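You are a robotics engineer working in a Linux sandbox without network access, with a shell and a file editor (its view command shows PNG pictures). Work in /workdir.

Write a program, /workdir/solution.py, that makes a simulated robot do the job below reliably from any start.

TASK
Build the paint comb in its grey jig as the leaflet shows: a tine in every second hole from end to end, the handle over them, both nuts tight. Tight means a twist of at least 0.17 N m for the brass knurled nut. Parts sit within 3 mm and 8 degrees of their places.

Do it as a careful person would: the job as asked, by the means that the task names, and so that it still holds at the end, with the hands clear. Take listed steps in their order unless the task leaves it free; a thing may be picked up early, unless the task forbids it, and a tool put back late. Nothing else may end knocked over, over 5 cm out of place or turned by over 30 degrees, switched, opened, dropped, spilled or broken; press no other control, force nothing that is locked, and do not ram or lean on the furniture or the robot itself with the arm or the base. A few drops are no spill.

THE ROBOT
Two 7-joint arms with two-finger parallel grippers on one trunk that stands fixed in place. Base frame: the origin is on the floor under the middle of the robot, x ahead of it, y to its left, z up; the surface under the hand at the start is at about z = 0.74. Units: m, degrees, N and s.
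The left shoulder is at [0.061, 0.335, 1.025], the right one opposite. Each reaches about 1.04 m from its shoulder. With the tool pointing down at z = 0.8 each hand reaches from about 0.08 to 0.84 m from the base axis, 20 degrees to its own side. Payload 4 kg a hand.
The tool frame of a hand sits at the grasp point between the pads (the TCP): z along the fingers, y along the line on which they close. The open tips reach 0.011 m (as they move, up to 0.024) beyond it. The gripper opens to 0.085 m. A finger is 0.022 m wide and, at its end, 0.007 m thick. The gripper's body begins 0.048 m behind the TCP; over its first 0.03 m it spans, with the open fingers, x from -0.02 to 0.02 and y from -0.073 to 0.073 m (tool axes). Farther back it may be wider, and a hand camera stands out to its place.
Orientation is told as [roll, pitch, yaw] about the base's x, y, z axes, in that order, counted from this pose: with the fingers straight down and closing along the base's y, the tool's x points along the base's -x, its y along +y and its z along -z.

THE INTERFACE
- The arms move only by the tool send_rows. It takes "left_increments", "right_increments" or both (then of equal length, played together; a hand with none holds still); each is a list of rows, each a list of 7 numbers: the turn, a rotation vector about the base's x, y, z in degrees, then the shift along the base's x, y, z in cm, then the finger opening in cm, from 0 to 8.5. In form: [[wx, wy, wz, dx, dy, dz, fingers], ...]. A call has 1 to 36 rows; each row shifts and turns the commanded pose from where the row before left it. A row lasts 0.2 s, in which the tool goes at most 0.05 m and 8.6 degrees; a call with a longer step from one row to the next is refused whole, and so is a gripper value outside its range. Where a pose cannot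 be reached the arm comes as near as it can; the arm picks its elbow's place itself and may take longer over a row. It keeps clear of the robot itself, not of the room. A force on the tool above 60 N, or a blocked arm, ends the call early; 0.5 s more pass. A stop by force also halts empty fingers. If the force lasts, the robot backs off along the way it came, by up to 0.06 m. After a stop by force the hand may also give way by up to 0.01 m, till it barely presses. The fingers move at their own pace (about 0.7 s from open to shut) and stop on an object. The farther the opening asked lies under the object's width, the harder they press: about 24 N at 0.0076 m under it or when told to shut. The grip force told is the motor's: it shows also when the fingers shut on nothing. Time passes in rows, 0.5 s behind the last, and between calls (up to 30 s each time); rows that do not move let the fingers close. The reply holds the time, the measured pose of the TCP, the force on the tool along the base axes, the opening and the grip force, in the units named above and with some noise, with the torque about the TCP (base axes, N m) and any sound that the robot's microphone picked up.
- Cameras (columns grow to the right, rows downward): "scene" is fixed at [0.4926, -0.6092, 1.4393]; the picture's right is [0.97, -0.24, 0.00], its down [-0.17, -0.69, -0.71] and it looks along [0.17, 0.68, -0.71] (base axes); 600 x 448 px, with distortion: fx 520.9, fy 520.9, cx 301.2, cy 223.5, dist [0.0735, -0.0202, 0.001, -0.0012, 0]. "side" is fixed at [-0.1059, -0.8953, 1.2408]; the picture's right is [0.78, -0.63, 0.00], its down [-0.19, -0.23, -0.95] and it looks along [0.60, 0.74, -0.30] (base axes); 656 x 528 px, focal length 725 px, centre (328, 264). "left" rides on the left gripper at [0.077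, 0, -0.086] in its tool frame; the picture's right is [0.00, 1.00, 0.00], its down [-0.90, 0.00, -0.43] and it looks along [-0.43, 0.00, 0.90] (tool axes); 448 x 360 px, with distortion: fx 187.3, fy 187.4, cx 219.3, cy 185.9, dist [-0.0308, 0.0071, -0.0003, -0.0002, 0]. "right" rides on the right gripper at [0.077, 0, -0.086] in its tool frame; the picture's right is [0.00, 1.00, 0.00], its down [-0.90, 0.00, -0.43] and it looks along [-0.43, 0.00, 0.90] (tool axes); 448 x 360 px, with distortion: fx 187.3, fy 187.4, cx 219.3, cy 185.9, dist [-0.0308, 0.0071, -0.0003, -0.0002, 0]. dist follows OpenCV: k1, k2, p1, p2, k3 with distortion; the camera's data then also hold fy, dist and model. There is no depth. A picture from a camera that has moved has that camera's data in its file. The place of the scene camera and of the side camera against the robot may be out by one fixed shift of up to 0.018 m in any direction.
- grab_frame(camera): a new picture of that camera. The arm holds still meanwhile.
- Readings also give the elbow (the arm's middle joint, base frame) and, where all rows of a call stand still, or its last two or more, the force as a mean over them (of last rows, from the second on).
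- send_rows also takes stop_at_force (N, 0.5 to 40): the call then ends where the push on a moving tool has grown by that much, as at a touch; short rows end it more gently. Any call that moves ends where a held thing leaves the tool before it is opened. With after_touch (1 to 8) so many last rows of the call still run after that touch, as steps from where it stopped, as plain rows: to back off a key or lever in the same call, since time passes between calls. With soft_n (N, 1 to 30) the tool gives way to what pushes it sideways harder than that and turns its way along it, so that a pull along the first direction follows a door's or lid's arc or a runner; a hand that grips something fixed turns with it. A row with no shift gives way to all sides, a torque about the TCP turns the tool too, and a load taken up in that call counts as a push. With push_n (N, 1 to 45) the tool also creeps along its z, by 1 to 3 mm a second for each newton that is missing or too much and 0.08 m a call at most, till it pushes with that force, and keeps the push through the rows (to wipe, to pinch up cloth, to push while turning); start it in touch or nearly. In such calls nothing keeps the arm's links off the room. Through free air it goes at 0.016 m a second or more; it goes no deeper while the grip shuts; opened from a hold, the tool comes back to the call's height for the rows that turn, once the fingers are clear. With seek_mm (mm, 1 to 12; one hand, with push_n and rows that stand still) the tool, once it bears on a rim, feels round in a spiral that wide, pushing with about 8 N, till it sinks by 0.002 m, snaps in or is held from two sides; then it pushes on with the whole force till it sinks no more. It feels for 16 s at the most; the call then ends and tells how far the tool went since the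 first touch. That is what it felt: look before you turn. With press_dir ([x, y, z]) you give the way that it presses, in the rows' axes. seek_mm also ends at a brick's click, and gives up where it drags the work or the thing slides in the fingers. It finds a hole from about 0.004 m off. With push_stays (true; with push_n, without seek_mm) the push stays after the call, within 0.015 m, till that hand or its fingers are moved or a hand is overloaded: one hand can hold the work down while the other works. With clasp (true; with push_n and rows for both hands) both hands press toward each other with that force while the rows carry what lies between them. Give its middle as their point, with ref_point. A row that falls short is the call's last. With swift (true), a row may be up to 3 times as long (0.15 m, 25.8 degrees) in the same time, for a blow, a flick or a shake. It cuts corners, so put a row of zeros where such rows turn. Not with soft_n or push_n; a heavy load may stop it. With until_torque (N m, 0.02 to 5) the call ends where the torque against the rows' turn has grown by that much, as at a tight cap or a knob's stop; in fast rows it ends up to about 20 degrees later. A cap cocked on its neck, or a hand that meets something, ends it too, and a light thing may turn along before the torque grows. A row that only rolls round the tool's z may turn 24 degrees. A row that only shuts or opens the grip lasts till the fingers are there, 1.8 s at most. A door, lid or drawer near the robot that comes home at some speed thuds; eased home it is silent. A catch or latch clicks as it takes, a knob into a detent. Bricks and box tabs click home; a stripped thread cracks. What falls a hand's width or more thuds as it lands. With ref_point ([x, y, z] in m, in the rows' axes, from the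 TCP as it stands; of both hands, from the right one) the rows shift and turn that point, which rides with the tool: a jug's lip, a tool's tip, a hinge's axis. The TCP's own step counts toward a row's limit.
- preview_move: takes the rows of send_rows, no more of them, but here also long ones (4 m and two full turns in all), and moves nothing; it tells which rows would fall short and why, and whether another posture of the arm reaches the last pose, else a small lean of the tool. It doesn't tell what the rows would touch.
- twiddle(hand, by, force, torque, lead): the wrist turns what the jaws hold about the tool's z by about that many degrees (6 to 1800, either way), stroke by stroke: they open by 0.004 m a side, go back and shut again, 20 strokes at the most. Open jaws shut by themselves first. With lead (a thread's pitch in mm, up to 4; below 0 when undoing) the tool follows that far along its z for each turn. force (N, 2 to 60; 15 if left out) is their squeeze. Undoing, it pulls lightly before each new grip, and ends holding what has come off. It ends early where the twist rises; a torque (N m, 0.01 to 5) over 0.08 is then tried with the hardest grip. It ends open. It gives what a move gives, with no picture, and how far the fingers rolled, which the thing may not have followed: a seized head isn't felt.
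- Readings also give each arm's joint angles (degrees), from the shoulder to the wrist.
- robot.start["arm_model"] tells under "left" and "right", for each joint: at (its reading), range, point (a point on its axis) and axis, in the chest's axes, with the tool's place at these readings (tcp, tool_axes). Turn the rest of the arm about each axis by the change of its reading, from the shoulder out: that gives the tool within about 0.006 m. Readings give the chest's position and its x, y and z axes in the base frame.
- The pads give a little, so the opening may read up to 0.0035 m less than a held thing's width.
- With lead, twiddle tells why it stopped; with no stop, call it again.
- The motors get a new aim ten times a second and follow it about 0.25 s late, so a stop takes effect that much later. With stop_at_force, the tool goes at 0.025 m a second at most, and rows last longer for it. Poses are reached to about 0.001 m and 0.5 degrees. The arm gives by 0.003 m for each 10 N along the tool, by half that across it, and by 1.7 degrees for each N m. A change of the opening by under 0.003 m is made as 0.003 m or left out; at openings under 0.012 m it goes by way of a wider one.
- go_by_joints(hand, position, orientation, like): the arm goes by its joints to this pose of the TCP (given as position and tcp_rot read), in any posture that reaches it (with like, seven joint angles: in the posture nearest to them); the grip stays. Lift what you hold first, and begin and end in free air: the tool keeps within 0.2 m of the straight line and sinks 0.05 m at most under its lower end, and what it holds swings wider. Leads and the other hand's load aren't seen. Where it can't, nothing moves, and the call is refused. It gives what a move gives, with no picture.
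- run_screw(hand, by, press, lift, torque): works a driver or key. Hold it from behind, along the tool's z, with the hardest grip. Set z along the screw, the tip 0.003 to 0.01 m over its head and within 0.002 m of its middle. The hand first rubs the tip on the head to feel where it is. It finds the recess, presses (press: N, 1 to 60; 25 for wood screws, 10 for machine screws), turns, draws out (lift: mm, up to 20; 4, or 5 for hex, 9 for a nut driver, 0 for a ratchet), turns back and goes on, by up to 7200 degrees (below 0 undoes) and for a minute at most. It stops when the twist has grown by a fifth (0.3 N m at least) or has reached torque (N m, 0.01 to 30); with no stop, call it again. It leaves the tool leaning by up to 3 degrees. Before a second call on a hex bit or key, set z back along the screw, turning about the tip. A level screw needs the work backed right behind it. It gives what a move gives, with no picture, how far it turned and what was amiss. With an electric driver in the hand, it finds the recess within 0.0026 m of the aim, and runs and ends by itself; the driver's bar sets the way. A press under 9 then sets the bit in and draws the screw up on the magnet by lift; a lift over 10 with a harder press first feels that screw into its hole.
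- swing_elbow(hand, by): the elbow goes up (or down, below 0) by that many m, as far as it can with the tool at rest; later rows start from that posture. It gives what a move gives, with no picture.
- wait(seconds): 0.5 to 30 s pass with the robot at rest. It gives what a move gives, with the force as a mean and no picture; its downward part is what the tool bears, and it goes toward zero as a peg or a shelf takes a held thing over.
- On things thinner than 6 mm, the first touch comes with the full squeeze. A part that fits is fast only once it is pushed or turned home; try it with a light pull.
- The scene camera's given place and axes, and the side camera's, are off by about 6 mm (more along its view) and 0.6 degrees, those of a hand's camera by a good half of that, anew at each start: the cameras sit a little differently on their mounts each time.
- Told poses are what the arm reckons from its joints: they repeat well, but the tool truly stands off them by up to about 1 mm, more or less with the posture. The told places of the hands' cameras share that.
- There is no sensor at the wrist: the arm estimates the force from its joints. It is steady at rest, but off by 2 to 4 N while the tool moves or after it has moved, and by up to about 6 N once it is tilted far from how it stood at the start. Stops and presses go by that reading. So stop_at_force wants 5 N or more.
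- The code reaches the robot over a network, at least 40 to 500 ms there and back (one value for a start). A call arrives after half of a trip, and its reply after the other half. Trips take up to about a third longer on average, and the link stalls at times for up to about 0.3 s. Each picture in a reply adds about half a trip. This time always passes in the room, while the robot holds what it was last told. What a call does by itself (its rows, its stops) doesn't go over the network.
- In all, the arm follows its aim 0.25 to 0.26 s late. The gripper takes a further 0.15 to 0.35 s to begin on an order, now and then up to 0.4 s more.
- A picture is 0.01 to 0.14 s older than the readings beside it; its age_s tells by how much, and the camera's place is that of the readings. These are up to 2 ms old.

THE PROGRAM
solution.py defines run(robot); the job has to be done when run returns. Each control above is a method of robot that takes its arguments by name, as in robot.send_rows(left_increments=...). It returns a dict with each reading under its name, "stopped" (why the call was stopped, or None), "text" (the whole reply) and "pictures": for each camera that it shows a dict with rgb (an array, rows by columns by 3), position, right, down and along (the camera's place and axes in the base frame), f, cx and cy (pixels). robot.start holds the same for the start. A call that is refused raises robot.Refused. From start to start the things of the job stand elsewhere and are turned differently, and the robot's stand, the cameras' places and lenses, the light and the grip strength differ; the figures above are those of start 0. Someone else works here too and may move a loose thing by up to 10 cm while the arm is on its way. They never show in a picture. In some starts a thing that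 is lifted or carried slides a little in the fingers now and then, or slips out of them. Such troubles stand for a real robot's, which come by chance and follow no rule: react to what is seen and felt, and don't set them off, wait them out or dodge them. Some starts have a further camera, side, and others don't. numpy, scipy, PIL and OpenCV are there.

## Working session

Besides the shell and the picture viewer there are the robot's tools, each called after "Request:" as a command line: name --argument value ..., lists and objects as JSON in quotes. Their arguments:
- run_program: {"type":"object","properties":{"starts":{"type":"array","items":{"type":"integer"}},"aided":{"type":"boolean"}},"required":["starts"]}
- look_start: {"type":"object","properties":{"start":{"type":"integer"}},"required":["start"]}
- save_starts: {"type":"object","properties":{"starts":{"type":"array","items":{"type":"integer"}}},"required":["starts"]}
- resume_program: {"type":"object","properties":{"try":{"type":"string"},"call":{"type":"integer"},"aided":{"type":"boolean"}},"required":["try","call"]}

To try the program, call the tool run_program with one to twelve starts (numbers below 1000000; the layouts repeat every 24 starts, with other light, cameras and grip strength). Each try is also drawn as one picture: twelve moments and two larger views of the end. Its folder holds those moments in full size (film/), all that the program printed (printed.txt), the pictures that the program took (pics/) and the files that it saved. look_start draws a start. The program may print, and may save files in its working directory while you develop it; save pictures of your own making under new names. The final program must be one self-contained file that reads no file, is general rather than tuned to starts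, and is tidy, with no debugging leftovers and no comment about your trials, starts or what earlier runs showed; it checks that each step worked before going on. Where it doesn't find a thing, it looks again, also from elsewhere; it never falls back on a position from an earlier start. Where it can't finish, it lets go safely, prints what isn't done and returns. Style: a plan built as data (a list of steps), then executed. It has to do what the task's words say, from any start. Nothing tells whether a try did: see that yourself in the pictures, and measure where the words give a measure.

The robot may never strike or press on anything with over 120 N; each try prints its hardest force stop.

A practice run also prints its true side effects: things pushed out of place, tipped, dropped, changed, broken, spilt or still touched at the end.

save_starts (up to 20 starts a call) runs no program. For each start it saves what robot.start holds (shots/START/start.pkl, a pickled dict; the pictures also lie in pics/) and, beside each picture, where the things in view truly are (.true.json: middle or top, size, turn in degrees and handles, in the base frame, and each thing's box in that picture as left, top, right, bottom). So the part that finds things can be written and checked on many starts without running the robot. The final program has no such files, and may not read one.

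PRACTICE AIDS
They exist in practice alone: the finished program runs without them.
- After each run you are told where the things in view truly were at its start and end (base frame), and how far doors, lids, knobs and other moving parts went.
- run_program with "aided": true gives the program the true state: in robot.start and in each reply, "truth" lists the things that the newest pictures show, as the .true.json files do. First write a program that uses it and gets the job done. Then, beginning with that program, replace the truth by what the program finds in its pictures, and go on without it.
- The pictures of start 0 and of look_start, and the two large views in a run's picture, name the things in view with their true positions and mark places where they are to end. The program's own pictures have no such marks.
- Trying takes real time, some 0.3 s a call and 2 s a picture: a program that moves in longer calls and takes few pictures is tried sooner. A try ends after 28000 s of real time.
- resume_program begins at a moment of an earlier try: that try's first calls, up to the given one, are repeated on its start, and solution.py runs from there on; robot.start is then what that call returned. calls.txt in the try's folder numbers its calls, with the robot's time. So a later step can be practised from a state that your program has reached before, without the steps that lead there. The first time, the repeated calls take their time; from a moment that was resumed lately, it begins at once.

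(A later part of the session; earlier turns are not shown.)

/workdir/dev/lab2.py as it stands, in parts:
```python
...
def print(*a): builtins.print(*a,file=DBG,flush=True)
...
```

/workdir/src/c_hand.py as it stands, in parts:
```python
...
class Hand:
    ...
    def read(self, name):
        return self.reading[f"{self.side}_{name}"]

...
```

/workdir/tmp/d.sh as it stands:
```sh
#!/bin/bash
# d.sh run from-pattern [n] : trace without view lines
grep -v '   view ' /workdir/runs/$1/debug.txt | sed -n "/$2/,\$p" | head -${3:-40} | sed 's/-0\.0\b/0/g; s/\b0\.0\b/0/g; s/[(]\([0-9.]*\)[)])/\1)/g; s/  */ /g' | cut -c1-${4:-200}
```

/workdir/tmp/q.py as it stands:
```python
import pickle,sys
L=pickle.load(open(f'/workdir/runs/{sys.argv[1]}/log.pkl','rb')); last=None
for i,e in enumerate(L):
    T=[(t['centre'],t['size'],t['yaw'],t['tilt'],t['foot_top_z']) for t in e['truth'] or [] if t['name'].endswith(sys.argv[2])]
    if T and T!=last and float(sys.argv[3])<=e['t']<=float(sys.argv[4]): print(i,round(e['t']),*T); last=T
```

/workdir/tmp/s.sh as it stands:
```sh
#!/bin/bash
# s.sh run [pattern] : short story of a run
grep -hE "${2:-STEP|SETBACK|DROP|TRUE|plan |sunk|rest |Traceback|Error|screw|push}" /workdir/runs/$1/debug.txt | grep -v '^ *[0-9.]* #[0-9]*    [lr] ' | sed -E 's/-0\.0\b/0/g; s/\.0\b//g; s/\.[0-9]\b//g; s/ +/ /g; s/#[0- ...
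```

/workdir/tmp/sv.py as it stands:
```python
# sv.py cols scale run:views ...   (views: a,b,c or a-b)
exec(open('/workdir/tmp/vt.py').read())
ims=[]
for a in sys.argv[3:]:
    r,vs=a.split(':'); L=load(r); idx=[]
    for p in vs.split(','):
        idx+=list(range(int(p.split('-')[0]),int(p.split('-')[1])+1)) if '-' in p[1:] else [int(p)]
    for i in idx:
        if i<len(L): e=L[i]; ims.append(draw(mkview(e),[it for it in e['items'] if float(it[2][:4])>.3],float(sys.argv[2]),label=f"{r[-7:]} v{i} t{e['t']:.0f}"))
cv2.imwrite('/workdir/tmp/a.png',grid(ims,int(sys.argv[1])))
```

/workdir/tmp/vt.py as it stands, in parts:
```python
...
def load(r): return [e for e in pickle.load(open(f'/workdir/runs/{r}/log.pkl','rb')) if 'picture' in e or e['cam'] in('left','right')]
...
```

View /workdir/runs/022_start5/film.png

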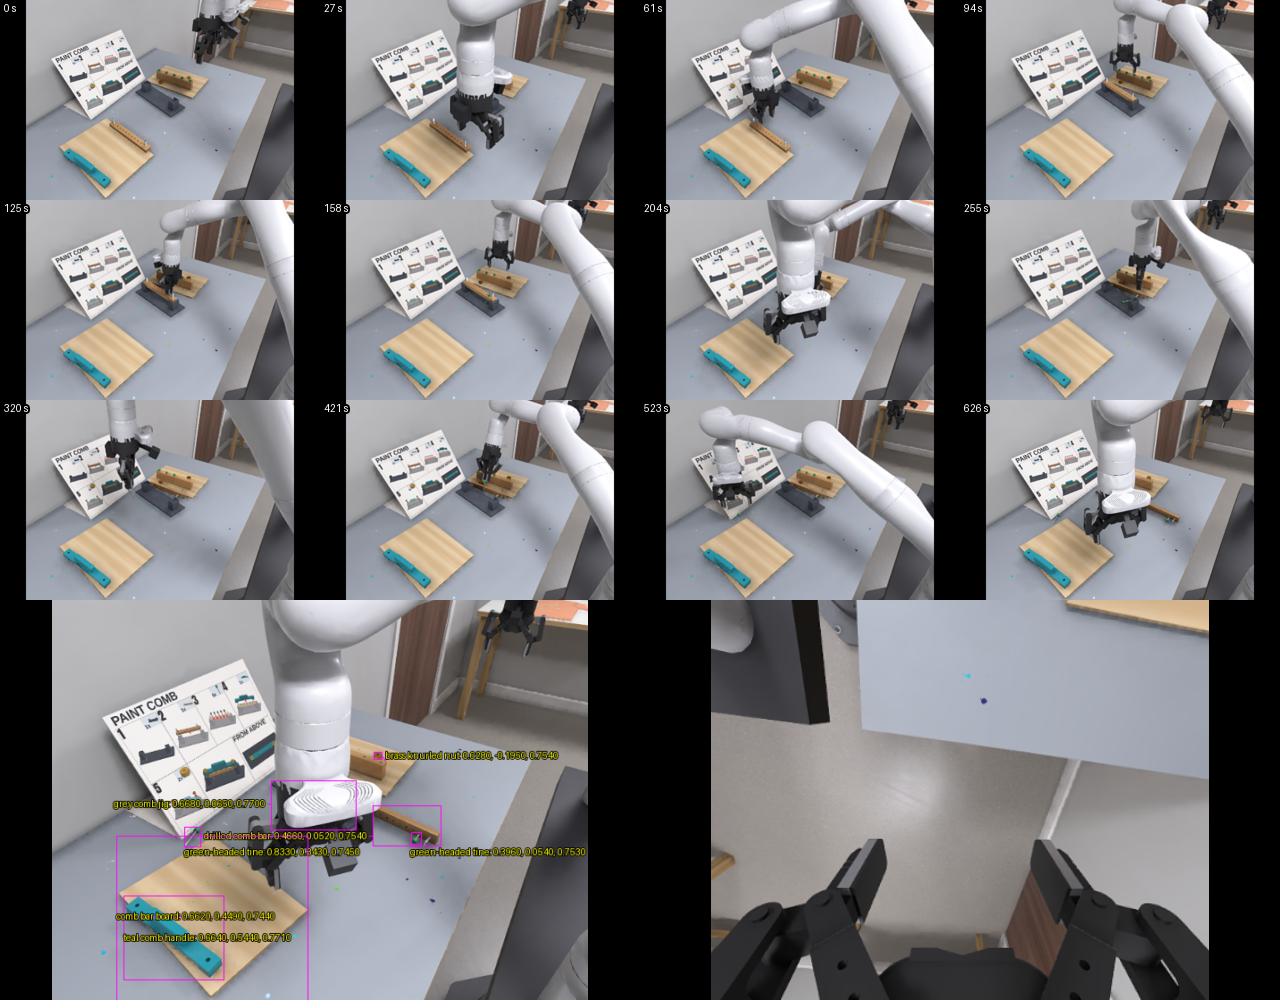

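```bash
cd /workdir && tmp/d.sh 022_start5 ' 176.* plan tine.*relay' 200 175 | grep -v 'preview\|shaft\|locate' | awk '$1<300' | sed 's/ Tz [-0-9.]*//; s/ j7 [-0-9.]*//' | head -70
```

```text
 176.6 #93 plan tine (617.9 72.4 758.9|-88.0 80.0 0) relay 182.5 (right, (619.2 36.2 776.6|-88.0 -10.0 0), (0, 0, -0.038))
 182.8 #94 l 13 (409.8 479.6 1020.2|-37.4 0.6 0.2) e[-0.2 -0.4 0.2 0.1 0.6 0.2] F [0.72, -0.95, -0.26] w 0.0851 0 
 190.0 #95 r 32 (620.9 21.0 867.2|-88.0 -9.7 0) e[0.9 1.0 -1.8 0 0.3 0] F [-0.17, 0.42, -1.94] w 0.0175 0.1 
 190.0 #96 sighted tine (617.9 72.4 758.9|-88.0 80.0 0) 0 off (0 0 0|0 0 0)
 192.1 #97 r 4 (619.6 30.6 809.5|-88.0 -9.7 0) e[0.6 0.6 -1.5 0 0.3 0] F [1.25, 0.68, -1.82] w 0.0175 0.1 
 193.5 #98 r 3 (619.7 30.6 811.9|-88.0 -9.7 0) e[0.7 0.6 0.9 0 0.3 0] F [0.9, 0.01, -1.83] w 0.0175 0.1 
 196.1 #99 r 9 (619.5 37.6 777.6|-88.0 -9.7 0) e[0.5 1.6 0.6 0 0.3 0] F [1.7, -0.8, -1.9] w 0.0175 0.1 6 
 196.1 #100 sighted tine (617.9 72.4 758.9|-88.0 80.0 0) 0 off (0 0 0|0 0 0)
 197.9 #101 r 2 (619.7 37.5 777.7|-88.0 -9.7 0) e[0.7 1.5 0.7 0 0.3 0] F [1.1, -0.34, -1.39] w 0.0175 0 
 199.3 #102 r 3 (620.5 36.3 777.9|-88.0 -9.7 0) e[1.5 0.3 0.9 0 0.3 0] F [1.07, 1.92, -0.94] w 0.0175 0 
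 200.7 #103 r 3 (617.8 36.3 778.0|-88.0 -9.7 0) e[-1.2 0.3 1.0 0 0.3 0] F [-0.98, 0.69, -1.93] w 0.0175 0.1 
 202.3 #104 r 1 (618.4 36.4 780.0|-88.0 -9.7 0.2) e[0.4 0.4 3.0 0 0.3 0.2] F [-0.73, 0.41, 0.08] w 0 19.0 
 203.7 #105 r 1 (617.6 35.8 778.1|-88.1 -10.2 -0.1) e[-0.4 -0.2 1.1 -0.1 -0.2 -0.1] F [-0.65, 0.97, 0.44] w 0.0179 0.4 
 205.3 #106 r 4 (617.7 26.5 827.2|-88.1 -10.2 -0.1) e[-0.3 -0.5 1.2 -0.1 -0.2 -0.1] F [1.1, -0.9, -2.3] w 0.0179 0 
 205.3 #106 SETBACK put a tine into hole 3 the fingers did not shut on the tine
 209.2 #107 r 15 (543.9 84.7 890.1|-9.0 0.1 -0.1) e[-0.1 0.7 0.1 0 0.1 -0.1] F [1.48, 0.41, -1.33] w 0.0847 0.1 
 213.1 #109 r 13 (592.4 115.9 889.5|-98.8 -0.1 -0.1) e[0.4 0.9 -0.5 0.2 -0.1 -0.1] F [1.69, 0.17, -1.03] w 0.0847 0 
 217.0 #111 r 13 (651.7 36.0 889.5|171.2 0.2 -0.2) e[0.7 1.0 -0.5 0.2 0.2 -0.2] F [-0.09, 0.5, -1.48] w 0.0847 0 
 220.9 #113 r 13 (606.5 -1.9 889.4|81.0 0.1 -0.1) e[0.5 0.1 -0.6 0 0.1 -0.1] F [1.26, 0.21, -1.06] w 0.0847 0 
 220.9 #114 stock tine [(727.9 -106.1 799.0|0 0 0), (678.4 -105.5 799.0|0 0 0), (629.9 70.7 755.3|-101.5 84.5 0), (777.3 -106.3 799.0|0 0 0)] 
 220.9 #114 TRUE tine err [ 0. -2. -2.] tilt 85 84 w (-38.5 2.6 -36.2|-88.0 84.5 0)
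 220.9 #114 plan tine (629.9 70.7 755.3|-101.5 84.5 0) inf None
 227.2 #115 r 17 (410.4 -479.6 1020.1|37.5 -0.1 0.2) e[0.4 0.4 0.1 0 -0.1 0.2] F [0.42, 0.9, -1.28] w 0.0847 0.1 
 227.2 #119 plan tine (629.9 70.7 755.3|-101.5 84.5 0) relay 164.8 (left, (637.5 89.2 772.4|63.5 -65.0 0), (0, 0, 0.0055))
 237.8 #120 l 36 (645.8 165.7 812.6|63.8 -65.1 0) e[0.8 0.7 -1.4 0.3 -0.1 0] F [-1.4, -2.4, -0.3] w 0.035 0 
 238.8 #121 l 1 (645.7 165.4 813.4|63.7 -65.1 0) e[0.7 0.4 -0.6 0.2 -0.1 0] F [-0.8, -1.48, -0.81] w 0.035 0 
 238.8 #122 sighted tine (629.1 69.7 755.3|63.5 -84.3 -14.9) 1.0 off (-0.5 0.3 -1.2|0 0 0)
 240.9 #123 l 4 (645.6 116.6 786.2|63.8 -65.1 0) e[0.6 0.6 -0.8 0.3 -0.1 0] F [-1.8, -2.41, -0.86] w 0.035 0.1 
 243.5 #124 l 9 (638.2 88.8 771.1|63.7 -65.1 0) e[1.2 0.8 -0.9 0.2 -0.1 0] F [-1.2, -2.6, -0.8] w 0.035 0 6 
 243.5 #125 sighted tine (628.8 71.2 755.3|63.5 -84.3 -14.9) 1.0 off (0.5 0.9 1.1|0 0 0)
 245.4 #126 l 3 (637.1 90.8 771.1|63.7 -65.1 0) e[1.1 0.8 -0.9 0.2 -0.1 0] F [-0.56, -4.64, 0.33] w 0.035 0.1 
 246.9 #127 l 3 (635.4 89.7 771.2|63.7 -65.1 0) e[-0.6 -0.3 -0.8 0.2 -0.1 0] F [-0.67, -1.96, -2.37] w 0.035 0 
 248.3 #128 l 1 (635.5 89.7 771.6|63.7 -65.2 -0.1) e[-0.5 -0.3 -0.4 0.2 -0.2 -0.1] F [-0.61, -1.61, -1.88] w 0.0125 21.0 
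 249.3 #129 l 1 (636.0 91.0 778.9|63.9 -65.1 0.1) e[0 1.0 -1.1 0.4 -0.1 0.1] F [-0.8, -1.3, -1.8] w 0.0125 21.5 
 250.7 #130 l 3 (636.8 104.1 779.2|63.7 -65.1 0) e[-3.2 -57.9 -0.8 0.2 -0.1 0] F [-1.1, -1.6, -1.5] w 0.0274 0 10 
 250.7 #130 DROP tine row 0 (629.4 86.0 762.8|63.7 -84.2 -14.9)
 250.7 #130 SETBACK put a tine into hole 3 the tine slipped out of the fingers
 254.7 #131 l 16 (559.6 59.2 889.9|21.6 0 -0.2) e[-0.4 0.2 -0.1 0.1 0 -0.2] F [1.65, -0.44, -0.19] w 0.0851 0 
 258.6 #133 l 13 (656.3 16.1 889.8|111.6 0 -0.1) e[-0.7 0.1 -0.2 0.1 0 -0.1] F [-0.12, -0.87, 0.39] w 0.0851 0.1 
 262.5 #135 l 13 (698.2 112.8 890.1|-158.3 0.1 -0.1) e[-0.8 -0.2 0.1 0.2 0.1 -0.1] F [0.84, -1.44, 0.38] w 0.0851 0.1 
 266.4 #137 l 13 (601.5 156.3 890.2|-68.5 0 -0.3) e[-0.5 0.3 0.2 0 0 -0.3] F [1.36, -2.63, -0.69] w 0.0851 0 
 266.4 #138 stock tine [(727.9 -106.1 799.0|0 0 0), (678.4 -105.5 799.0|0 0 0), (605.0 14.9 752.9|-103.5 86.0 180.0), (629.5 80.5 758.3|-119.5 85.0 0)] vague
 269.6 #139 l 4 (585.4 87.5 889.6|-75.6 0 0) e[-0.6 -0.5 -0.4 -0.1 0 0] F [-0.13, -0.82, 0.94] w 0.0851 0.2 
 273.5 #141 l 13 (677.9 34.4 890.2|-165.5 0.1 -0.1) e[-0.1 0.4 0.2 0 0.1 -0.1] F [-0.53, -0.17, 0.32] w 0.0851 0.1 
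 277.4 #143 l 13 (624.1 -58.4 889.6|104.4 -0.1 0) e[0.1 -0.4 -0.4 -0.1 -0.1 0] F [0.15, -0.8, -0.16] w 0.0851 0 
 281.3 #145 l 13 (531.6 -4.1 889.8|14.7 0.2 -0.3) e[-0.4 -0.1 -0.2 0.2 0.2 -0.3] F [1.08, -1.8, -0.56] w 0.0851 0.1 
 281.3 #146 stock tine [(727.9 -106.1 799.0|0 0 0), (678.4 -105.5 799.0|0 0 0), (602.8 4.0 752.9|88.0 82.0 180.0), (628.2 79.6 759.3|-117.5 86.0 0)] 
 281.3 #146 TRUE tine err [-1. -2. 2.] tilt 84 86 w (-40.7 10.6 -32.3|-104.0 86.0 0)
 281.3 #151 plan tine (628.2 79.6 759.3|-117.5 86.0 0) 73.3 (left, (637.5 97.4 776.3|62.5 -65.0 0), (0, 0, 0.0055))
 288.5 #152 l 16 (639.4 168.1 816.2|62.4 -65.1 0.1) e[-0.6 -0.9 0.2 -0.1 -0.1 0.1] F [-2.89, -2.49, -1.5] w 0.0277 0 
 288.5 #153 sighted tine (629.2 82.4 759.3|62.5 -86.0 0) 1.0 off (1.3 0.4 2.7|0 0 0)
 290.7 #154 l 4 (640.2 127.6 790.9|62.3 -65.1 0.1) e[-0.8 -0.4 -0.1 -0.2 -0.1 0.1] F [-1.03, -1.89, -0.31] w 0.0277 0.1 
 292.1 #155 l 3 (641.6 127.2 791.0|62.3 -65.1 0.1) e[0.6 -0.8 0 -0.2 -0.1 0.1] F [-1.17, -2.7, -1.62] w 0.0277 0.1 
 293.5 #156 l 3 (641.8 128.5 790.9|62.3 -65.1 0.1) e[0.8 0.5 -0.1 -0.2 -0.1 0.1] F [-0.97, -2.67, -1.22] w 0.0277 0 
 295.9 #157 l 8 (638.3 100.1 775.9|62.4 -65.2 0.1) e[-0.7 0.1 -0.1 -0.1 -0.2 0.1] F [-1.5, -1.2, 0] w 0.0277 0.1 6 
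 295.9 #158 sighted tine (629.4 81.8 759.3|62.5 -86.0 0) 0.95 off (-0.2 -0.4 -0.5|0 0 0)
 297.9 #159 l 1 (638.6 100.6 776.2|62.3 -65.1 0) e[-0.4 0.6 0.2 -0.2 -0.1 0] F [-1.57, -1.11, 0.03] w 0.0129 20.0 
 298.9 #160 l 1 (638.8 100.8 783.6|62.3 -65.1 0) e[-0.2 0.8 -0.4 -0.2 -0.1 0] F [-1.2, -2.6, -2.2] w 0.0129 19.3 
```

```bash
cd /workdir && tmp/s.sh 022_start2 'STEP|SETBACK|DROP|TRUE|plan |sunk|rest |stock|sits' | sed -n '7,48p'
```

```text
 38 STEP 2 find the jig
 52 STEP 3 lay the bar in the jig
 52 TRUE bar err [ 1. -0. 1.] tilt 0 0 w (-252 3 -34|-100 0 0)
 52 plan bar (680 402 749|170 0 0) 4 (left, (680 402 777|170 0 0))
 70 DROP bar row 1 (678 150 808|90 0 -0)
 83 stock bar [(678 150 792|-89 -0 0)] 
 83 STEP 4 put a tine into hole 1
 83 TRUE tine err [0. 0. 1.] tilt 0 0 w (283 0 12|89 0 0)
 83 plan tine (680 -132 799|0 0 0) 20 (left, (678 -131 827|150 -15 0))
 100 DROP tine row 1 (676 -52 902|139 -0 -0)
 114 stock tine [(581 -131 799|0 0 0), (780 -134 799|0 0 0), (730 -132 799|0 0 0), (630 -132 799|0 0 0)] vaguevague
 127 stock tine [(581 -131 799|0 0 0), (730 -132 799|0 0 0), (630 -132 799|0 0 0), (639 96 753|-171 67 0), (780 -134 799|0 0 0)] 
 127 TRUE tine err [ 1. 0. -5.] tilt 71 67 w (53 -33 -36|-81 67 0)
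 127 plan tine (639 96 753|-171 67 0) inf None
 127 plan tine (639 96 753|-171 67 0) relay 25 (left, (642 96 779|-171 -20 0))
 146 DROP tine row 7 (495 120 877|132 77 -0)
 160 stock tine [(593 -103 820|-38 75 0), (581 -131 799|0 0 0), (730 -132 799|0 0 0), (630 -132 799|0 0 0), (780 -134 799|0 0 0)] vague
 176 stock tine [(730 -132 799|0 0 0), (780 -134 799|0 0 0), (580 -132 799|0 0 0), (630 -132 799|0 0 0), (556 73 750|89 46 180)] vague
 194 stock tine [(580 -132 799|0 0 0), (630 -132 799|0 0 0), (730 -132 799|0 0 0), (780 -134 799|0 0 0)] 
 207 stock tine [(580 -132 799|0 0 0), (630 -132 799|0 0 0), (560 74 746|-40 84 0), (730 -132 799|0 0 0), (780 -134 799|0 0 0)] vague
 219 stock tine [(580 -132 799|0 0 0), (630 -132 799|0 0 0), (730 -132 799|0 0 0), (780 -134 799|0 0 0)] 
 232 stock tine [(560 74 746|-40 84 0), (580 -132 799|0 0 0), (630 -132 799|0 0 0), (730 -132 799|0 0 0), (780 -134 799|0 0 0)] vague
 245 stock tine [(580 -132 799|0 0 0), (630 -132 799|0 0 0), (560 74 746|-39 84 0), (730 -132 799|0 0 0), (780 -134 799|0 0 0)] 
 245 TRUE tine err [ 2. 1. -1.] tilt 84 84 w (72 -122 -45|50 84 0)
 245 plan tine (560 74 746|-39 84 0) 63 (left, (547 85 767|140 -50 0))
 300 stock tine [(592 202 746|-31 84 0), (580 -132 799|0 0 0), (630 -132 799|0 0 0), (730 -132 799|0 0 0), (780 -134 799|0 0 0)] 
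 300 TRUE tine err [ 1. -1. -6.] tilt 97 84 w (-55 -90 -45|58 84 0)
 300 plan tine (592 202 746|-31 84 0) 63 (left, (577 211 767|149 -50 0))
 331 sunk tine 22
 342 sits tine (0 0 0|0 0 0) 0
 342 !! the tine is not seen in its seat
 351 stock tine [(679 219 847|-92 23 0), (580 -132 799|0 0 0), (630 -132 799|0 0 0), (730 -132 799|0 0 0), (780 -134 799|0 0 0)] 
 351 TRUE tine err [1. 1. 0.] tilt 24 23 w (-72 1 60|-2 23 0)
 351 plan tine (679 219 847|-92 23 0) 18 (left, (679 224 875|88 -15 0))
 367 sunk tine 35
 373 sunk tine 35
 380 sunk tine -0
 384 sits tine (0 0 0|0 0 0) 1
 384 STEP 5 put a tine into hole 3
 384 TRUE tine err [0. 0. 1.] tilt 0 0 w (282 -49 12|89 0 0)
 384 plan tine (630 -132 799|0 0 0) 12 (left, (626 -130 827|150 -10 0))
 398 DROP tine row 7 (673 150 901|163 -0 0)
```

```bash
cd /workdir && tmp/s.sh 022_start9 'STEP|SETBACK|DROP|TRUE|plan |sunk|rest ' | sed -n '5,200p' | grep -v 'TRUE.*tilt 0 0' 
```

```text
 55 plan bar (650 486 749|179 -0 0) 5 (left, (650 486 777|179 0 0))
 69 DROP bar row 8 (641 293 831|106 0 -0)
 82 TRUE bar err [ 1. 1. -0.] tilt 110 110 w (-50 -88 -36|-166 -0 -110)
 82 plan bar (597 302 758|103 -0 -110) inf None
 82 plan bar (597 302 758|103 -0 -110) relay 80 (left, (582 299 778|103 0 -20))
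 108 rest (455 256 750|180 0 -40) (455 269 772|179 0 50)
 114 !! the bar has to be gripped anew
 130 plan bar (456 262 740|179 -0 0) 5 (left, (456 262 768|179 0 0))
 157 sunk bar 0
 175 STEP 4 put a tine into hole 1
 175 plan tine (678 -5 799|0 0 0) 9 (left, (676 -4 826|150 -5 0))
 199 sunk tine -0
 203 STEP 5 put a tine into hole 3
 203 plan tine (628 -5 799|0 0 0) 1 (left, (628 -5 825|150 0 0))
 216 DROP tine row 0 (629 -5 832|150 -0 0)
 231 plan tine (729 -4 799|0 0 0) 12 (left, (725 -2 827|150 -10 0))
 248 DROP tine row 7 (679 285 900|180 0 0)
 318 TRUE tine err [ 1. 0. -1.] tilt 84 84 w (-123 -124 -45|-100 84 0)
 318 plan tine (549 375 746|169 84 0) inf None
 318 plan tine (549 375 746|169 84 0) relay 4 (left, (555 374 767|169 0 0))
 335 rest (400 240 746|90 84 0) (400 233 767|90 -0 0)
 342 !! the tine has to be gripped anew
 356 TRUE tine err [ 2. 0. -1.] tilt 84 84 w (15 -282 -45|176 84 0)
 356 plan tine (397 241 746|86 84 0) 66 (left, (396 225 767|-93 -50 0))
 381 sunk tine 35
 387 sunk tine -0
 392 STEP 6 put a tine into hole 5
 392 plan tine (578 -4 799|0 0 0) 1 (left, (578 -4 825|150 0 0))
 413 DROP tine row 5 (680 250 818|164 0 0)
 428 STEP 7 put a tine into hole 7
 428 plan tine (778 -5 799|0 0 0) 25 (left, (776 -4 827|150 -20 0))
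 448 DROP tine row 0 (679 214 863|165 0 -0)
 464 STEP 8 put a tine into hole 9
 464 TRUE tine err [-60. 283. -44.] tilt 0 77 w (-341 -83 -41|119 77 0)
 464 plan tine (602 594 749|29 77 0) inf None
 464 plan tine (602 594 749|29 77 0) relay inf None
 464 !! no hand can get at the tine
 550 plan tine (629 -5 799|0 0 0) 3 (left, (629 -5 825|150 0 0))
 563 DROP tine row 1 (629 -6 844|150 0 -0)
 578 plan tine (628 -4 799|0 0 0) 3 (left, (628 -4 825|150 0 0))
 603 DROP tine row 2 (680 179 831|104 0 0)
 617 STEP 9 set the handle over the tines
 617 plan handle (682 616 748|-169 -0 0) 3 (left, (682 616 796|-169 0 0))
 641 sunk handle 31
 648 sunk handle 31
 654 sunk handle 28
 661 DROP handle row 0 (680 251 838|89 0 0)
 674 STEP 10 set the first nut on its stud
 674 plan nut (631 -77 749|0 0 0) 2 (left, (631 -77 775|135 0 0))
 695 DROP nut row 3 (640 42 868|147 -0 0)
 710 TRUE nut err [ 1. -0. 0.] tilt 180 0 w (300 -43 -37|90 0 0)
 710 plan nut (635 -49 749|0 0 0) 4 (left, (635 -49 775|90 0 0))
 737 sunk nut -6
 742 rest (400 251 740|180 0 0) (399 251 765|180 0 0)
 752 !! the nut did not go into its seat
 769 TRUE nut err [ 2. -0. 0.] tilt 180 0 w (0 -277 -46|90 0 0)
 769 plan nut (401 251 740|0 0 0) 2 (left, (401 251 766|165 0 0))
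 792 sunk nut -5
 797 rest (400 251 740|180 0 0) (400 251 765|180 0 0)
 806 !! the nut did not go into its seat
 823 TRUE nut err [ 1. -1. 0.] tilt 180 0 w (1 -278 -46|90 0 0)
 823 plan nut (400 251 740|0 0 0) 2 (left, (400 251 766|165 0 0))
 840 DROP nut row 4 (540 298 867|172 -0 0)
 855 plan nut (519 261 740|0 0 0) 2 (left, (519 261 766|165 0 0))
 877 sunk nut -0
 890 STEP 11 set the second nut on its stud
 890 plan nut (728 -95 749|0 0 0) 19 (left, (727 -94 777|150 -15 0))
 906 DROP nut row 4 (693 52 867|158 -0 -0)
 921 plan nut (703 -6 799|0 0 0) 7 (left, (701 -6 827|165 -5 0))
 945 sunk nut 1
```

```bash
cd /workdir && tmp/s.sh 022_start21 'STEP|SETBACK|DROP|TRUE|plan |sunk|rest ' | sed -n '5,200p' | grep -v 'TRUE.*tilt 0 0' | awk '$1>230'; python - <<'EOF'
exec(open('/workdir/tmp/base.py').read())
L=load('022_start21'); last=None
for i,e in enumerate(L):
    for t in e['truth'] or []:
        if t['name'].endswith('tine') and t['tilt']>10:
            k=(tuple(np.round(t['centre'],2)),t['tilt'])
            if k!=last: print(i,round(e['t']),t['centre'],t['yaw'],t['tilt']); last=k
EOF
```

```text
 239 plan tine (679 -89 799|0 0 0) 12 (right, (675 -90 827|-165 -10 0))
 255 DROP tine row 0 (678 -88 832|-165 0 0)
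 271 plan tine (678 -89 799|0 0 0) 12 (right, (675 -90 827|-165 -10 0))
 296 sunk tine -0
 301 STEP 7 put a tine into hole 7
 301 plan tine (529 -86 799|0 0 0) 5 (left, (529 -86 825|150 0 0))
 330 DROP tine row 0 (629 116 838|164 -0 0)
 477 plan tine (727 -90 799|0 0 0) 12 (right, (723 -91 827|-165 -10 0))
 501 sunk tine 45
 504 DROP tine row 1 (630 116 859|-135 0 0)
 655 !! no tine was found
 800 STEP 8 put a tine into hole 9
 949 !! no tine was found
1103 !! no tine was found
1255 !! no tine was found
1410 !! no tine was found
1566 !! no tine was found
1719 !! no tine was found
1872 !! no tine was found
2028 !! no tine was found
2087 TRUE tine err [ 2. -0. -1.] tilt 84 84 w (-30 94 -45|118 84 0)
2087 plan tine (728 183 746|28 84 0) inf None
2087 plan tine (728 183 746|28 84 0) relay 4 (left, (724 181 767|-151 0 0))
2106 rest (400 161 746|90 -84 0) (400 167 768|90 0 0)
2113 !! the tine has to be gripped anew
2128 TRUE tine err [1. 1. 0.] tilt 85 84 w (-17 -228 -45|-0 84 0)
2128 plan tine (400 163 746|-90 84 0) 79 (left, (400 175 769|89 -35 0))
2150 DROP tine row 0 (399 164 781|90 -84 0)
2221 TRUE tine err [ 1. 0. -1.] tilt 84 84 w (-18 -229 -45|-0 84 0)
2221 plan tine (399 163 746|-90 84 0) 79 (left, (400 175 769|89 -35 0))
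2245 DROP tine row 3 (575 127 944|105 -14 0)
2273 TRUE tine err [ 3. 2. -1.] tilt 84 84 w (-46 -64 -45|-170 84 0)
2273 plan tine (563 202 746|100 84 0) inf None
2273 plan tine (563 202 746|100 84 0) relay 310 (left, (550 244 766|145 -40 0), (0, 0, -0.038))
2291 !! the fingers did not shut on the tine
97 512 [0.743, 0.193, 0.745] -58.0 84
515 2118 [0.399, 0.144, 0.744] 178.0 85
521 2154 [0.399, 0.145, 0.745] 178.0 84
544 2249 [0.558, 0.219, 0.745] -170.0 84
```

```bash
cd /workdir && tmp/s.sh 022_start18 'STEP|SETBACK|DROP|TRUE|plan |sunk|rest ' | sed -n '5,200p' | grep -v 'TRUE.*tilt 0 0' | awk '$1>130' | cut -c1-110; echo; tmp/s.sh 022_start12 'STEP|SETBACK|DROP|TRUE|sunk|rest ' | grep -v 'TRUE.*tilt 0 0' | awk '$1>180' | cut -c1-110
```

```text
 147 DROP tine row 5 (674 43 902|-130 -0 0)
 163 TRUE tine err [ 1. -0. -2.] tilt 84 80 w (-14 -2 23|1 80 0)
 168 plan tine (674 59 814|-88 80 0) 65 (left, (674 76 836|92 -50 0))
 190 sunk tine 35
 196 sunk tine 36
 203 sunk tine 0
 208 STEP 5 put a tine into hole 3
 208 plan tine (722 -183 799|0 0 0) 16 (right, (718 -184 827|-165 -10 0))
 233 sunk tine 0
 238 STEP 6 put a tine into hole 5
 238 plan tine (622 -182 799|0 0 0) 12 (right, (618 -183 827|-165 -10 0))
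 250 DROP tine row 0 (632 -143 903|-162 0 -0)
 265 plan tine (623 -182 799|0 0 0) 12 (right, (619 -183 827|-165 -10 0))
 284 DROP tine row 0 (678 48 859|-150 0 -0)
 299 STEP 7 put a tine into hole 7
 299 plan tine (771 -183 799|0 0 0) 6 (right, (770 -184 826|-165 -5 0))
 320 DROP tine row 2 (678 14 855|-150 0 -0)
 335 STEP 8 put a tine into hole 9
 335 plan tine (572 -182 799|0 0 0) 2 (right, (572 -182 825|-165 0 0))
 349 DROP tine row 0 (584 -163 902|-157 0 0)
 364 plan tine (572 -182 799|0 0 0) 2 (right, (572 -182 825|-165 0 0))
 386 sunk tine -1
 391 STEP 9 set the handle over the tines
 391 plan handle (651 435 748|-148 -0 0) 6 (left, (651 435 795|-148 0 0))
 410 DROP handle row 10 (642 152 864|122 0 -0)
 438 TRUE handle err [-1. 1. -0.] tilt 101 101 w (-232 6 -30|-87 -0 -101)
 438 plan handle (683 303 766|-176 -0 -101) inf None
 438 plan handle (683 303 766|-176 -0 -101) relay 61 (left, (684 272 780|-176 0 -11))
 458 rest (437 54 746|135 0 -30) (440 57 781|135 -0 60)
 460 DROP handle row 3 (437 55 753|134 0 -29)
 476 TRUE handle err [-0. 0. -0.] tilt 101 102 w (15 -265 -39|-138 0 -102)
 476 plan handle (430 46 757|131 0 -102) inf None
 476 plan handle (430 46 757|131 0 -102) relay 61 (left, (406 25 771|131 0 -12))
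 497 rest (437 54 746|135 0 -30) (440 59 781|134 0 60)
 503 !! the handle has to be gripped anew
 519 plan handle (440 61 739|135 -0 0) 2 (left, (440 61 787|135 0 0))
 547 sunk handle -0
 564 STEP 10 set the first nut on its stud
 564 plan nut (716 -217 749|0 0 0) 26 (right, (716 -219 777|-90 -15 0))
 580 DROP nut row 0 (715 -218 784|-89 0 0)
 594 plan nut (716 -217 749|0 0 0) 22 (right, (716 -219 777|-90 -15 0))
 621 DROP nut row 2 (677 144 836|-135 -0 -0)
 641 TRUE nut err [-0. 0. 0.] tilt 180 0 w (-188 -37 -46|90 0 0)
 641 plan nut (640 238 740|0 0 0) 2 (left, (640 238 766|165 0 0))
 674 sunk nut 0
 768 !! the jig was not found
 906 plan nut (621 -272 749|0 0 0) 2 (right, (621 -272 775|-165 0 0))
 990 !! the jig was not seen to stand still
 997 rest (400 18 740|-135 0 0) (399 17 766|-135 -0 0)
1003 !! the nut has to be gripped anew
1074 TRUE nut err [-0. -0. -1.] tilt 170 0 w (-122 1 46|89 0 0)
1074 plan nut (677 140 832|0 0 0) 3 (left, (677 140 859|120 0 0))
1114 !! the jig was not found
1149 sunk nut -2
1163 !! the nut is not seen in its seat
1177 TRUE nut err [-0. 0. 0.] tilt 180 0 w (-95 -0 40|90 0 0)
1177 plan nut (677 144 826|0 0 0) 2 (left, (677 144 853|165 0 0))
1201 sunk nut -6
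1205 rest (400 118 740|135 0 0) (399 118 765|135 0 0)
1214 !! the nut did not go into its seat
1230 plan nut (401 119 740|0 0 0) 2 (left, (401 119 766|165 0 0))
1262 sunk nut -6
1267 rest (400 118 740|135 0 0) (400 118 765|135 0 0)
1277 !! the nut did not go into its seat
1292 TRUE nut err [-0. -0. 0.] tilt 180 0 w (-67 -276 -46|90 0 0)
1292 plan nut (400 117 740|0 0 0) 2 (left, (400 117 766|165 0 0))
1322 sunk nut -6
1326 rest (400 120 740|135 0 0) (400 119 766|135 0 0)
1337 !! the nut did not go into its seat
1353 TRUE nut err [0. 0. 0.] tilt 180 0 w (-68 -277 -46|90 0 0)
1353 plan nut (400 119 740|0 0 0) 2 (left, (400 119 766|165 0 0))
1382 sunk nut -6
1387 rest (400 120 740|135 0 0) (400 119 766|135 0 0)
1396 !! the nut did not go into its seat
1411 TRUE nut err [ 0. -0. 0.] tilt 180 0 w (-69 -276 -46|89 0 0)
1411 plan nut (401 119 740|0 0 0) 2 (left, (401 119 766|165 0 0))
1440 sunk nut -6
1445 rest (400 120 740|135 0 0) (400 120 766|135 -0 0)
1454 !! the nut did not go into its seat

 182 STEP 7 put a tine into hole 7
 193 DROP tine row 0 (728 -153 832|-164 -0 0)
 226 DROP tine row 2 (671 -47 902|-157 -0 0)
 254 TRUE tine err [-1. 1. -1.] tilt 84 84 w (164 131 -45|-81 84 0)
 273 rest (400 111 746|-90 84 0) (400 114 770|-90 -9 0)
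 279 !! the tine has to be gripped anew
 298 TRUE tine err [ 0. -1. 0.] tilt 85 84 w (-16 -225 -45|0 84 0)
 329 sunk tine -0
 334 STEP 8 put a tine into hole 9
 348 DROP tine row 2 (528 -155 855|119 -0 0)
 383 DROP tine row 3 (528 -154 855|-165 -0 0)
 423 sunk tine -0
 428 STEP 9 set the handle over the tines
 537 TRUE handle err [ 0. -1. -1.] tilt 3 2 w (-420 -49 -25|-2 2 0)
 561 DROP handle row 0 (627 101 847|90 0 0)
 616 DROP handle row 7 (443 89 901|-51 -0 -130)
 647 TRUE handle err [ 1. -0. 0.] tilt 101 101 w (-7 -88 -38|-166 0 100)
 668 rest (431 93 746|135 0 30) (407 110 781|131 -2 -60)
 675 !! the handle has to be gripped anew
 722 sunk handle 1
 739 STEP 10 set the first nut on its stud
 755 DROP nut row 2 (659 -42 866|120 0 0)
 803 sunk nut -0
 816 STEP 11 set the second nut on its stud
 841 DROP nut row 8 (628 3 827|149 -0 -0)
```

```bash
cd /workdir && grep -E "view|locate|shaft|stock" runs/022_start21/debug.txt | awk '$1>504 && $1<560' | sed -E 's/-0\.0\b/0/g; s/\.[0-9]\b//g; s/ +/ /g' | cut -c1-260 | head -30; python tmp/sv.py 4 1 022_start21:96-103
```

```text
 511 #281 view 97
 515 #283 view 98
 519 #285 view 99
 523 #287 view 100
 523 #287 shaft (728 182 745|31 79 0) 79 746 0.61 0.26
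 523 #287 shaft (430 289 746|101 48 180) 132 743 0.42 0.02
 523 #287 locate tine [((628 116 808|0 0 0), (0.48)), ((728 182 746|31 84 0), (0)), ((430 289 746|101 48 180), (0))]
 523 #287 stock tine [] vague
 526 #289 view 101
 530 #291 view 102
 533 #293 view 103
 537 #295 view 104
 537 #295 shaft (728 183 745|30 79 0) 79 746 0.72 0.24
 537 #295 locate tine [((728 183 746|30 84 0), (0)), ((628 117 808|0 0 0), (0.46))]
 537 #295 stock tine [] vague
 541 #297 view 105
 544 #299 view 106
 548 #301 view 107
 552 #303 view 108
 552 #303 shaft (728 182 746|31 79 0) 79 747 0.62 0.23
 552 #303 shaft (429 290 744|111 55 180) 125 741 0.34 0.07
 552 #303 locate tine [((628 115 808|0 0 0), (0.56)), ((728 182 746|31 84 0), (0.46)), ((429 290 744|111 55 180), (0))]
 552 #303 stock tine [] vague
 555 #305 view 109
 559 #307 view 110
```

View /workdir/tmp/a.png

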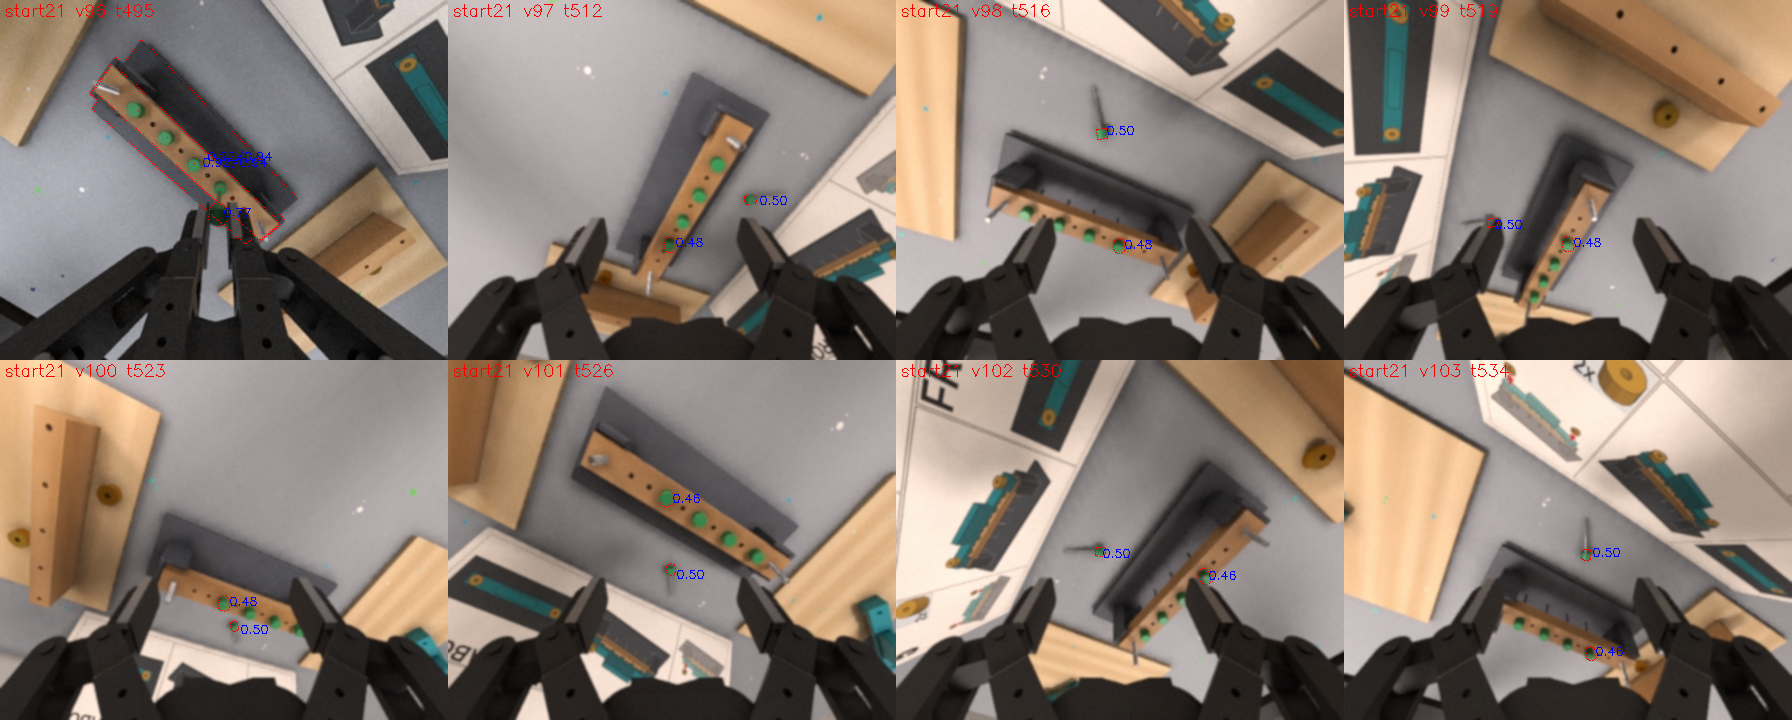

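```bash
cd /workdir && cat > tmp/t.sh <<'EOF'
#!/bin/bash
# t.sh run t0 t1 [exclude] [width]: compact trace
awk -v a=$2 -v b=$3 '$1>=a && $1<=b' /workdir/runs/$1/debug.txt | grep -vE "${4:-   view |preview|shaft|locate}" | sed -E 's/-0\.0\b/0/g; s/\.0\b//g; s/ Tz [-0-9.]+//; s/ j7 [-0-9.]+//; s/ +/ /g; s/\["?stopped in row [0-9]+ \([a-z]+ hand\): the force on the tool ch.*/STOP/; s/(F \[[-0-9]+)\.[0-9]+, ([-0-9]+)\.[0-9]+, ([-0-9]+)\.[0-9]+/\1 \2 \3/' | cut -c1-${5:-150}
EOF
chmod +x tmp/t.sh; tmp/t.sh 022_start18 660 700 'preview|shaft|locate'; tmp/t.sh 022_start18 700 768 'preview|shaft|locate|  [lr] ' | head -24
```

```text
 661.3 #370 l 3 (679.2 140.6 872.7|165.1 0.1 0.2) e[0.2 -1.4 -0.3 0.1 0.1 0.2] F [0 0 0] w 0.024 34 
 662.5 #371 l 3 (679.1 141.7 872.7|165.1 0.1 0.2) e[0.1 -0.3 -0.3 0.1 0.1 0.2] F [0 0 0] w 0.024 34.3 
 662.5 #371 aim nut 0 off (-0.3 0.8 13.2|0 0 0.2)
 664.9 #372 l 10 (679.6 141.7 865.4|165.1 0.1 0.2) e[0.6 -0.3 11.4 0.1 0.1 0.2] F [0, 0.9, 0.2] w 0.024 33.6 8 STOP
 666.6 #373 l 6 (679.5 141.7 865.4|165.1 0.1 0.2) e[0.5 -0.3 11.4 0.1 0.1 0.2] F [0 0 0] w 0.024 33.7 8 STOP
 674.5 #374 l 4 (677.9 139.9 859.9|165 -0.3 0.6) e[-1.1 -2.1 -5.1 0 -0.3 0.6] F [-0 1 7] w 0.024 34.5 [the left tool went since the first touch: [-0.0
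 674.5 #374 sunk nut 0.4
 675.3 #375 l 1 (677.7 139.9 860.3|165 -0.3 0.6) e[-0.3 -0.1 -0.7 0 0.2 0.1] F [1, 1, 0.3] w 0.024 33.5 
 676.9 #376 l 1 (677.9 140.2 860.5|165 -0.3 0.6) e[-0.1 0.2 -0.5 0 0.2 0.1] F [0 0 0] w 0.0324 0 
 677.9 #377 l 2 (678.4 140.2 890.8|165 -0.3 0.6) e[0.4 0.2 -0.2 0 0.2 0.1] F [0.6, 0.3, 0] w 0.0324 0.1 
 679.2 #378 l 3 (679.4 142.1 899.6|165 -0.2 0.2) e[0.4 0.1 -0.4 0 0.3 0.2] F [0 0 0] w 0.0324 0.2 
 679.2 #379 view 114
 679.2 #379 work (681 47.2 792|-90 0 0) 0.4 0 (1.2 1.8 0|-0.1 0 0)
 681.5 #380 l 6 (629 47.5 950.1|179.9 0.1 0) e[0 -0.5 0.1 -0.1 0.1 0] F [0 0 1] w 0.0324 0.1 
 681.5 #381 view 115
 681.5 #381 work (670.8 24.5 792|-92.5 0 0) 0.41 0.61 (-0.1 0.7 0|-0.5 0 0)
 681.5 #381 work (673.7 48.9 792|-91.2 0 0) 0.35 0.16 (-0.5 -5.4 0|-1.4 0 0)
 681.5 #381 work (670.8 24.5 792|-92.5 0 0) 0.42 0.59 (0.1 0 0|0 0 0)
 688.3 #382 l 21 (579.5 48 999.4|27.4 0.2 -0.1) e[0.5 0 -0.6 -0.1 0.2 -0.1] F [0 0 0] w 0.0852 0 
 688.3 #383 view 116
 688.3 #383 work (684 50.9 792|-89.3 0 0) 0.52 0.14 (-2.5 4.9 0|0.5 0 0)
 688.3 #383 work (684.4 50.8 792|-89 0 0) 0.5 0.14 (-13.8 -4.6 0|-4.5 0 0)
 692.8 #384 l 10 (590.7 360.1 1049.1|27.5 0.2 -0.1) e[0.7 0.1 -0.9 0 0.2 -0.1] F [0 0 -0] w 0.0852 0 
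 692.8 #385 view 117
 692.8 #385 work (685.1 46.1 792|-87.9 0 0) 0.54 0.72 (7.8 -2.5 0|-3.9 0 0)
 692.8 #385 work (685.2 44.4 792|-87.9 0 0) 0.55 0.69 (4 6 0|2 0 0)
 692.8 #385 work (684.7 56.4 792|-87.9 0 0) 0.47 0.24 (27 19.1 0|10.2 0 0)
 692.8 #385 work (576.9 708.9 792|0.2 0 0) 0.45 0 (13.5 0.1 0|0.1 0 0)
 692.8 #385 work (685.2 44.4 792|-88 0 0) 0.55 0.7 (1.7 0.1 0|0 0 0)
 696.9 #386 l 9 (560.7 99.9 1049.2|0.1 0.1 0) e[0.7 -0.1 -0.8 0.1 0.1 0] F [0 0 1] w 0.0852 0.1 
 696.9 #387 view 118
 696.9 #387 work (685.7 49.8 792|-88.8 0 0) 0.53 0.3 (-1.3 6.5 0|1 0 0)
 696.9 #387 work (685.5 52.2 792|-89.3 0 0) 0.51 0.17 (-1.8 16.5 0|0.9 0 0)
 696.9 #387 work (685.5 50 792|-88.7 0 0) 0.53 0.27 (0.9 -3 0|-3 0 0)
 702.3 #389 view 119
 706.4 #391 view 120
 706.4 #391 work (702.4 7.4 792|-80.7 0 0) 0.42 0.83 (-11 5.8 0|-4.7 0 0)
 706.4 #391 work (680.2 50.2 792|-89.9 0 0) 0.5 0 (-1.7 1.1 0|0 0 0)
 706.4 #391 work (668.7 49.8 792|-89.8 0 0) 0.4 0 (13 -0.4 0|-0.3 0 0)
 706.4 #391 work (703.4 5.5 792|-80.7 0 0) 0.41 0.76 (2 0.6 0|-0.1 0 0)
 714.5 #394 view 121
 714.5 #394 work (684.4 50 792|-89.5 0 0) 0.46 0.3 (-2.3 -6.4 0|2.5 0 0)
 714.5 #394 work (684.4 50.4 792|-89.1 0 0) 0.52 0.26 (-1.9 5.3 0|0.8 0 0)
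 714.5 #394 work (684.1 17.5 792|-89.6 0 0) 0.39 0.19 (0.6 5 0|0.5 0 0)
 714.5 #394 work (684.1 50.7 792|-89.1 0 0) 0.53 0.27 (-0.5 4.5 0|1.6 0 0)
 718.2 #396 view 122
 718.2 #396 work (159.6 145.5 792|-89.6 0 0) 0.62 0 (-2.9 13.5 0|-1.6 0 0)
 718.2 #396 work (686.7 50.3 792|-87.9 0 0) 0.52 0.27 (-10.4 -1.4 0|-3.9 0 0)
 718.2 #396 work (686.5 50.4 792|-87.8 0 0) 0.51 0.24 (-2 7.4 0|2.1 0 0)
 718.2 #396 work (159.6 145.1 792|-89.6 0 0) 0.61 0 (0.4 0 0|0 0 0)
 718.2 #396 work (686.6 51.2 792|-87.6 0 0) 0.47 0.23 (-0.7 6.9 0|2.2 0 0)
 727.1 #399 view 123
 729.8 #401 view 124
 734.6 #403 view 125
 734.6 #403 work (685.4 45.7 792|-87.9 0 0) 0.55 0.53 (8 -2.8 0|-3.9 0 0)
 734.6 #403 work (684.9 57.5 792|-87.9 0 0) 0.5 0.25 (26.5 16.9 0|8.6 0 0)
 734.6 #403 work (577.1 709.2 792|0.2 0 0) 0.42 0 (14.4 0.1 0|0 0 0)
 734.6 #403 work (685.3 44.6 792|-88.1 0 0) 0.56 0.67 (1.1 -0.1 0|-0.2 0 0)
```

```bash
cd /workdir && tmp/s.sh 022_start12 'SETBACK|DROP|stock|sighted|held' | awk '$1>425 && $1<650'; python tmp/q.py 022_start12 handle 540 650 | head -20
```

```text
 442 stock handle [] 
 462 stock handle [] 
 477 stock handle [] 
 490 stock handle [] 
 507 stock handle [] 
 521 stock handle [] 
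 537 stock handle [(578 519 744|-92 2 0)] 
 546 sighted handle (578 519 745|-92 2 0) 0.99 off (0 -0 0|0 0 0)
 550 sighted handle (577 519 744|-92 2 0) 1 off (0 -0 -0|0 0 0)
 559 held handle (0 0 0|0 -0 0) 0.99 abs (2 0 -48|0 2 0)
 561 DROP handle row 0 (627 101 847|90 0 0)
 574 stock handle [(555 86 785|-94 0 179)] vague
 593 stock handle [(555 86 785|-94 -0 -179)] 
 605 sighted handle (555 87 785|-94 -0 -179) 0.89 off (0 0 0|0 0 0)
 610 sighted handle (555 87 786|-94 -0 -179) 0.97 off (0 0 0|0 0 0)
 616 DROP handle row 7 (443 89 901|-51 -0 -130)
 632 stock handle [(518 102 757|103 0 101)] vague
 647 stock handle [(518 101 757|103 0 100)] 
101 546 ([0.578, 0.521, 0.768], [0.22, 0.028, 0.045], -93.0, 3, [0.74, 0.795])
103 559 ([0.586, 0.101, 0.893], [0.22, 0.028, 0.045], 90.0, 0, [0.87, 0.915])
114 622 ([0.539, 0.107, 0.753], [0.22, 0.028, 0.045], 103.0, 101, [0.735, 0.771])
```

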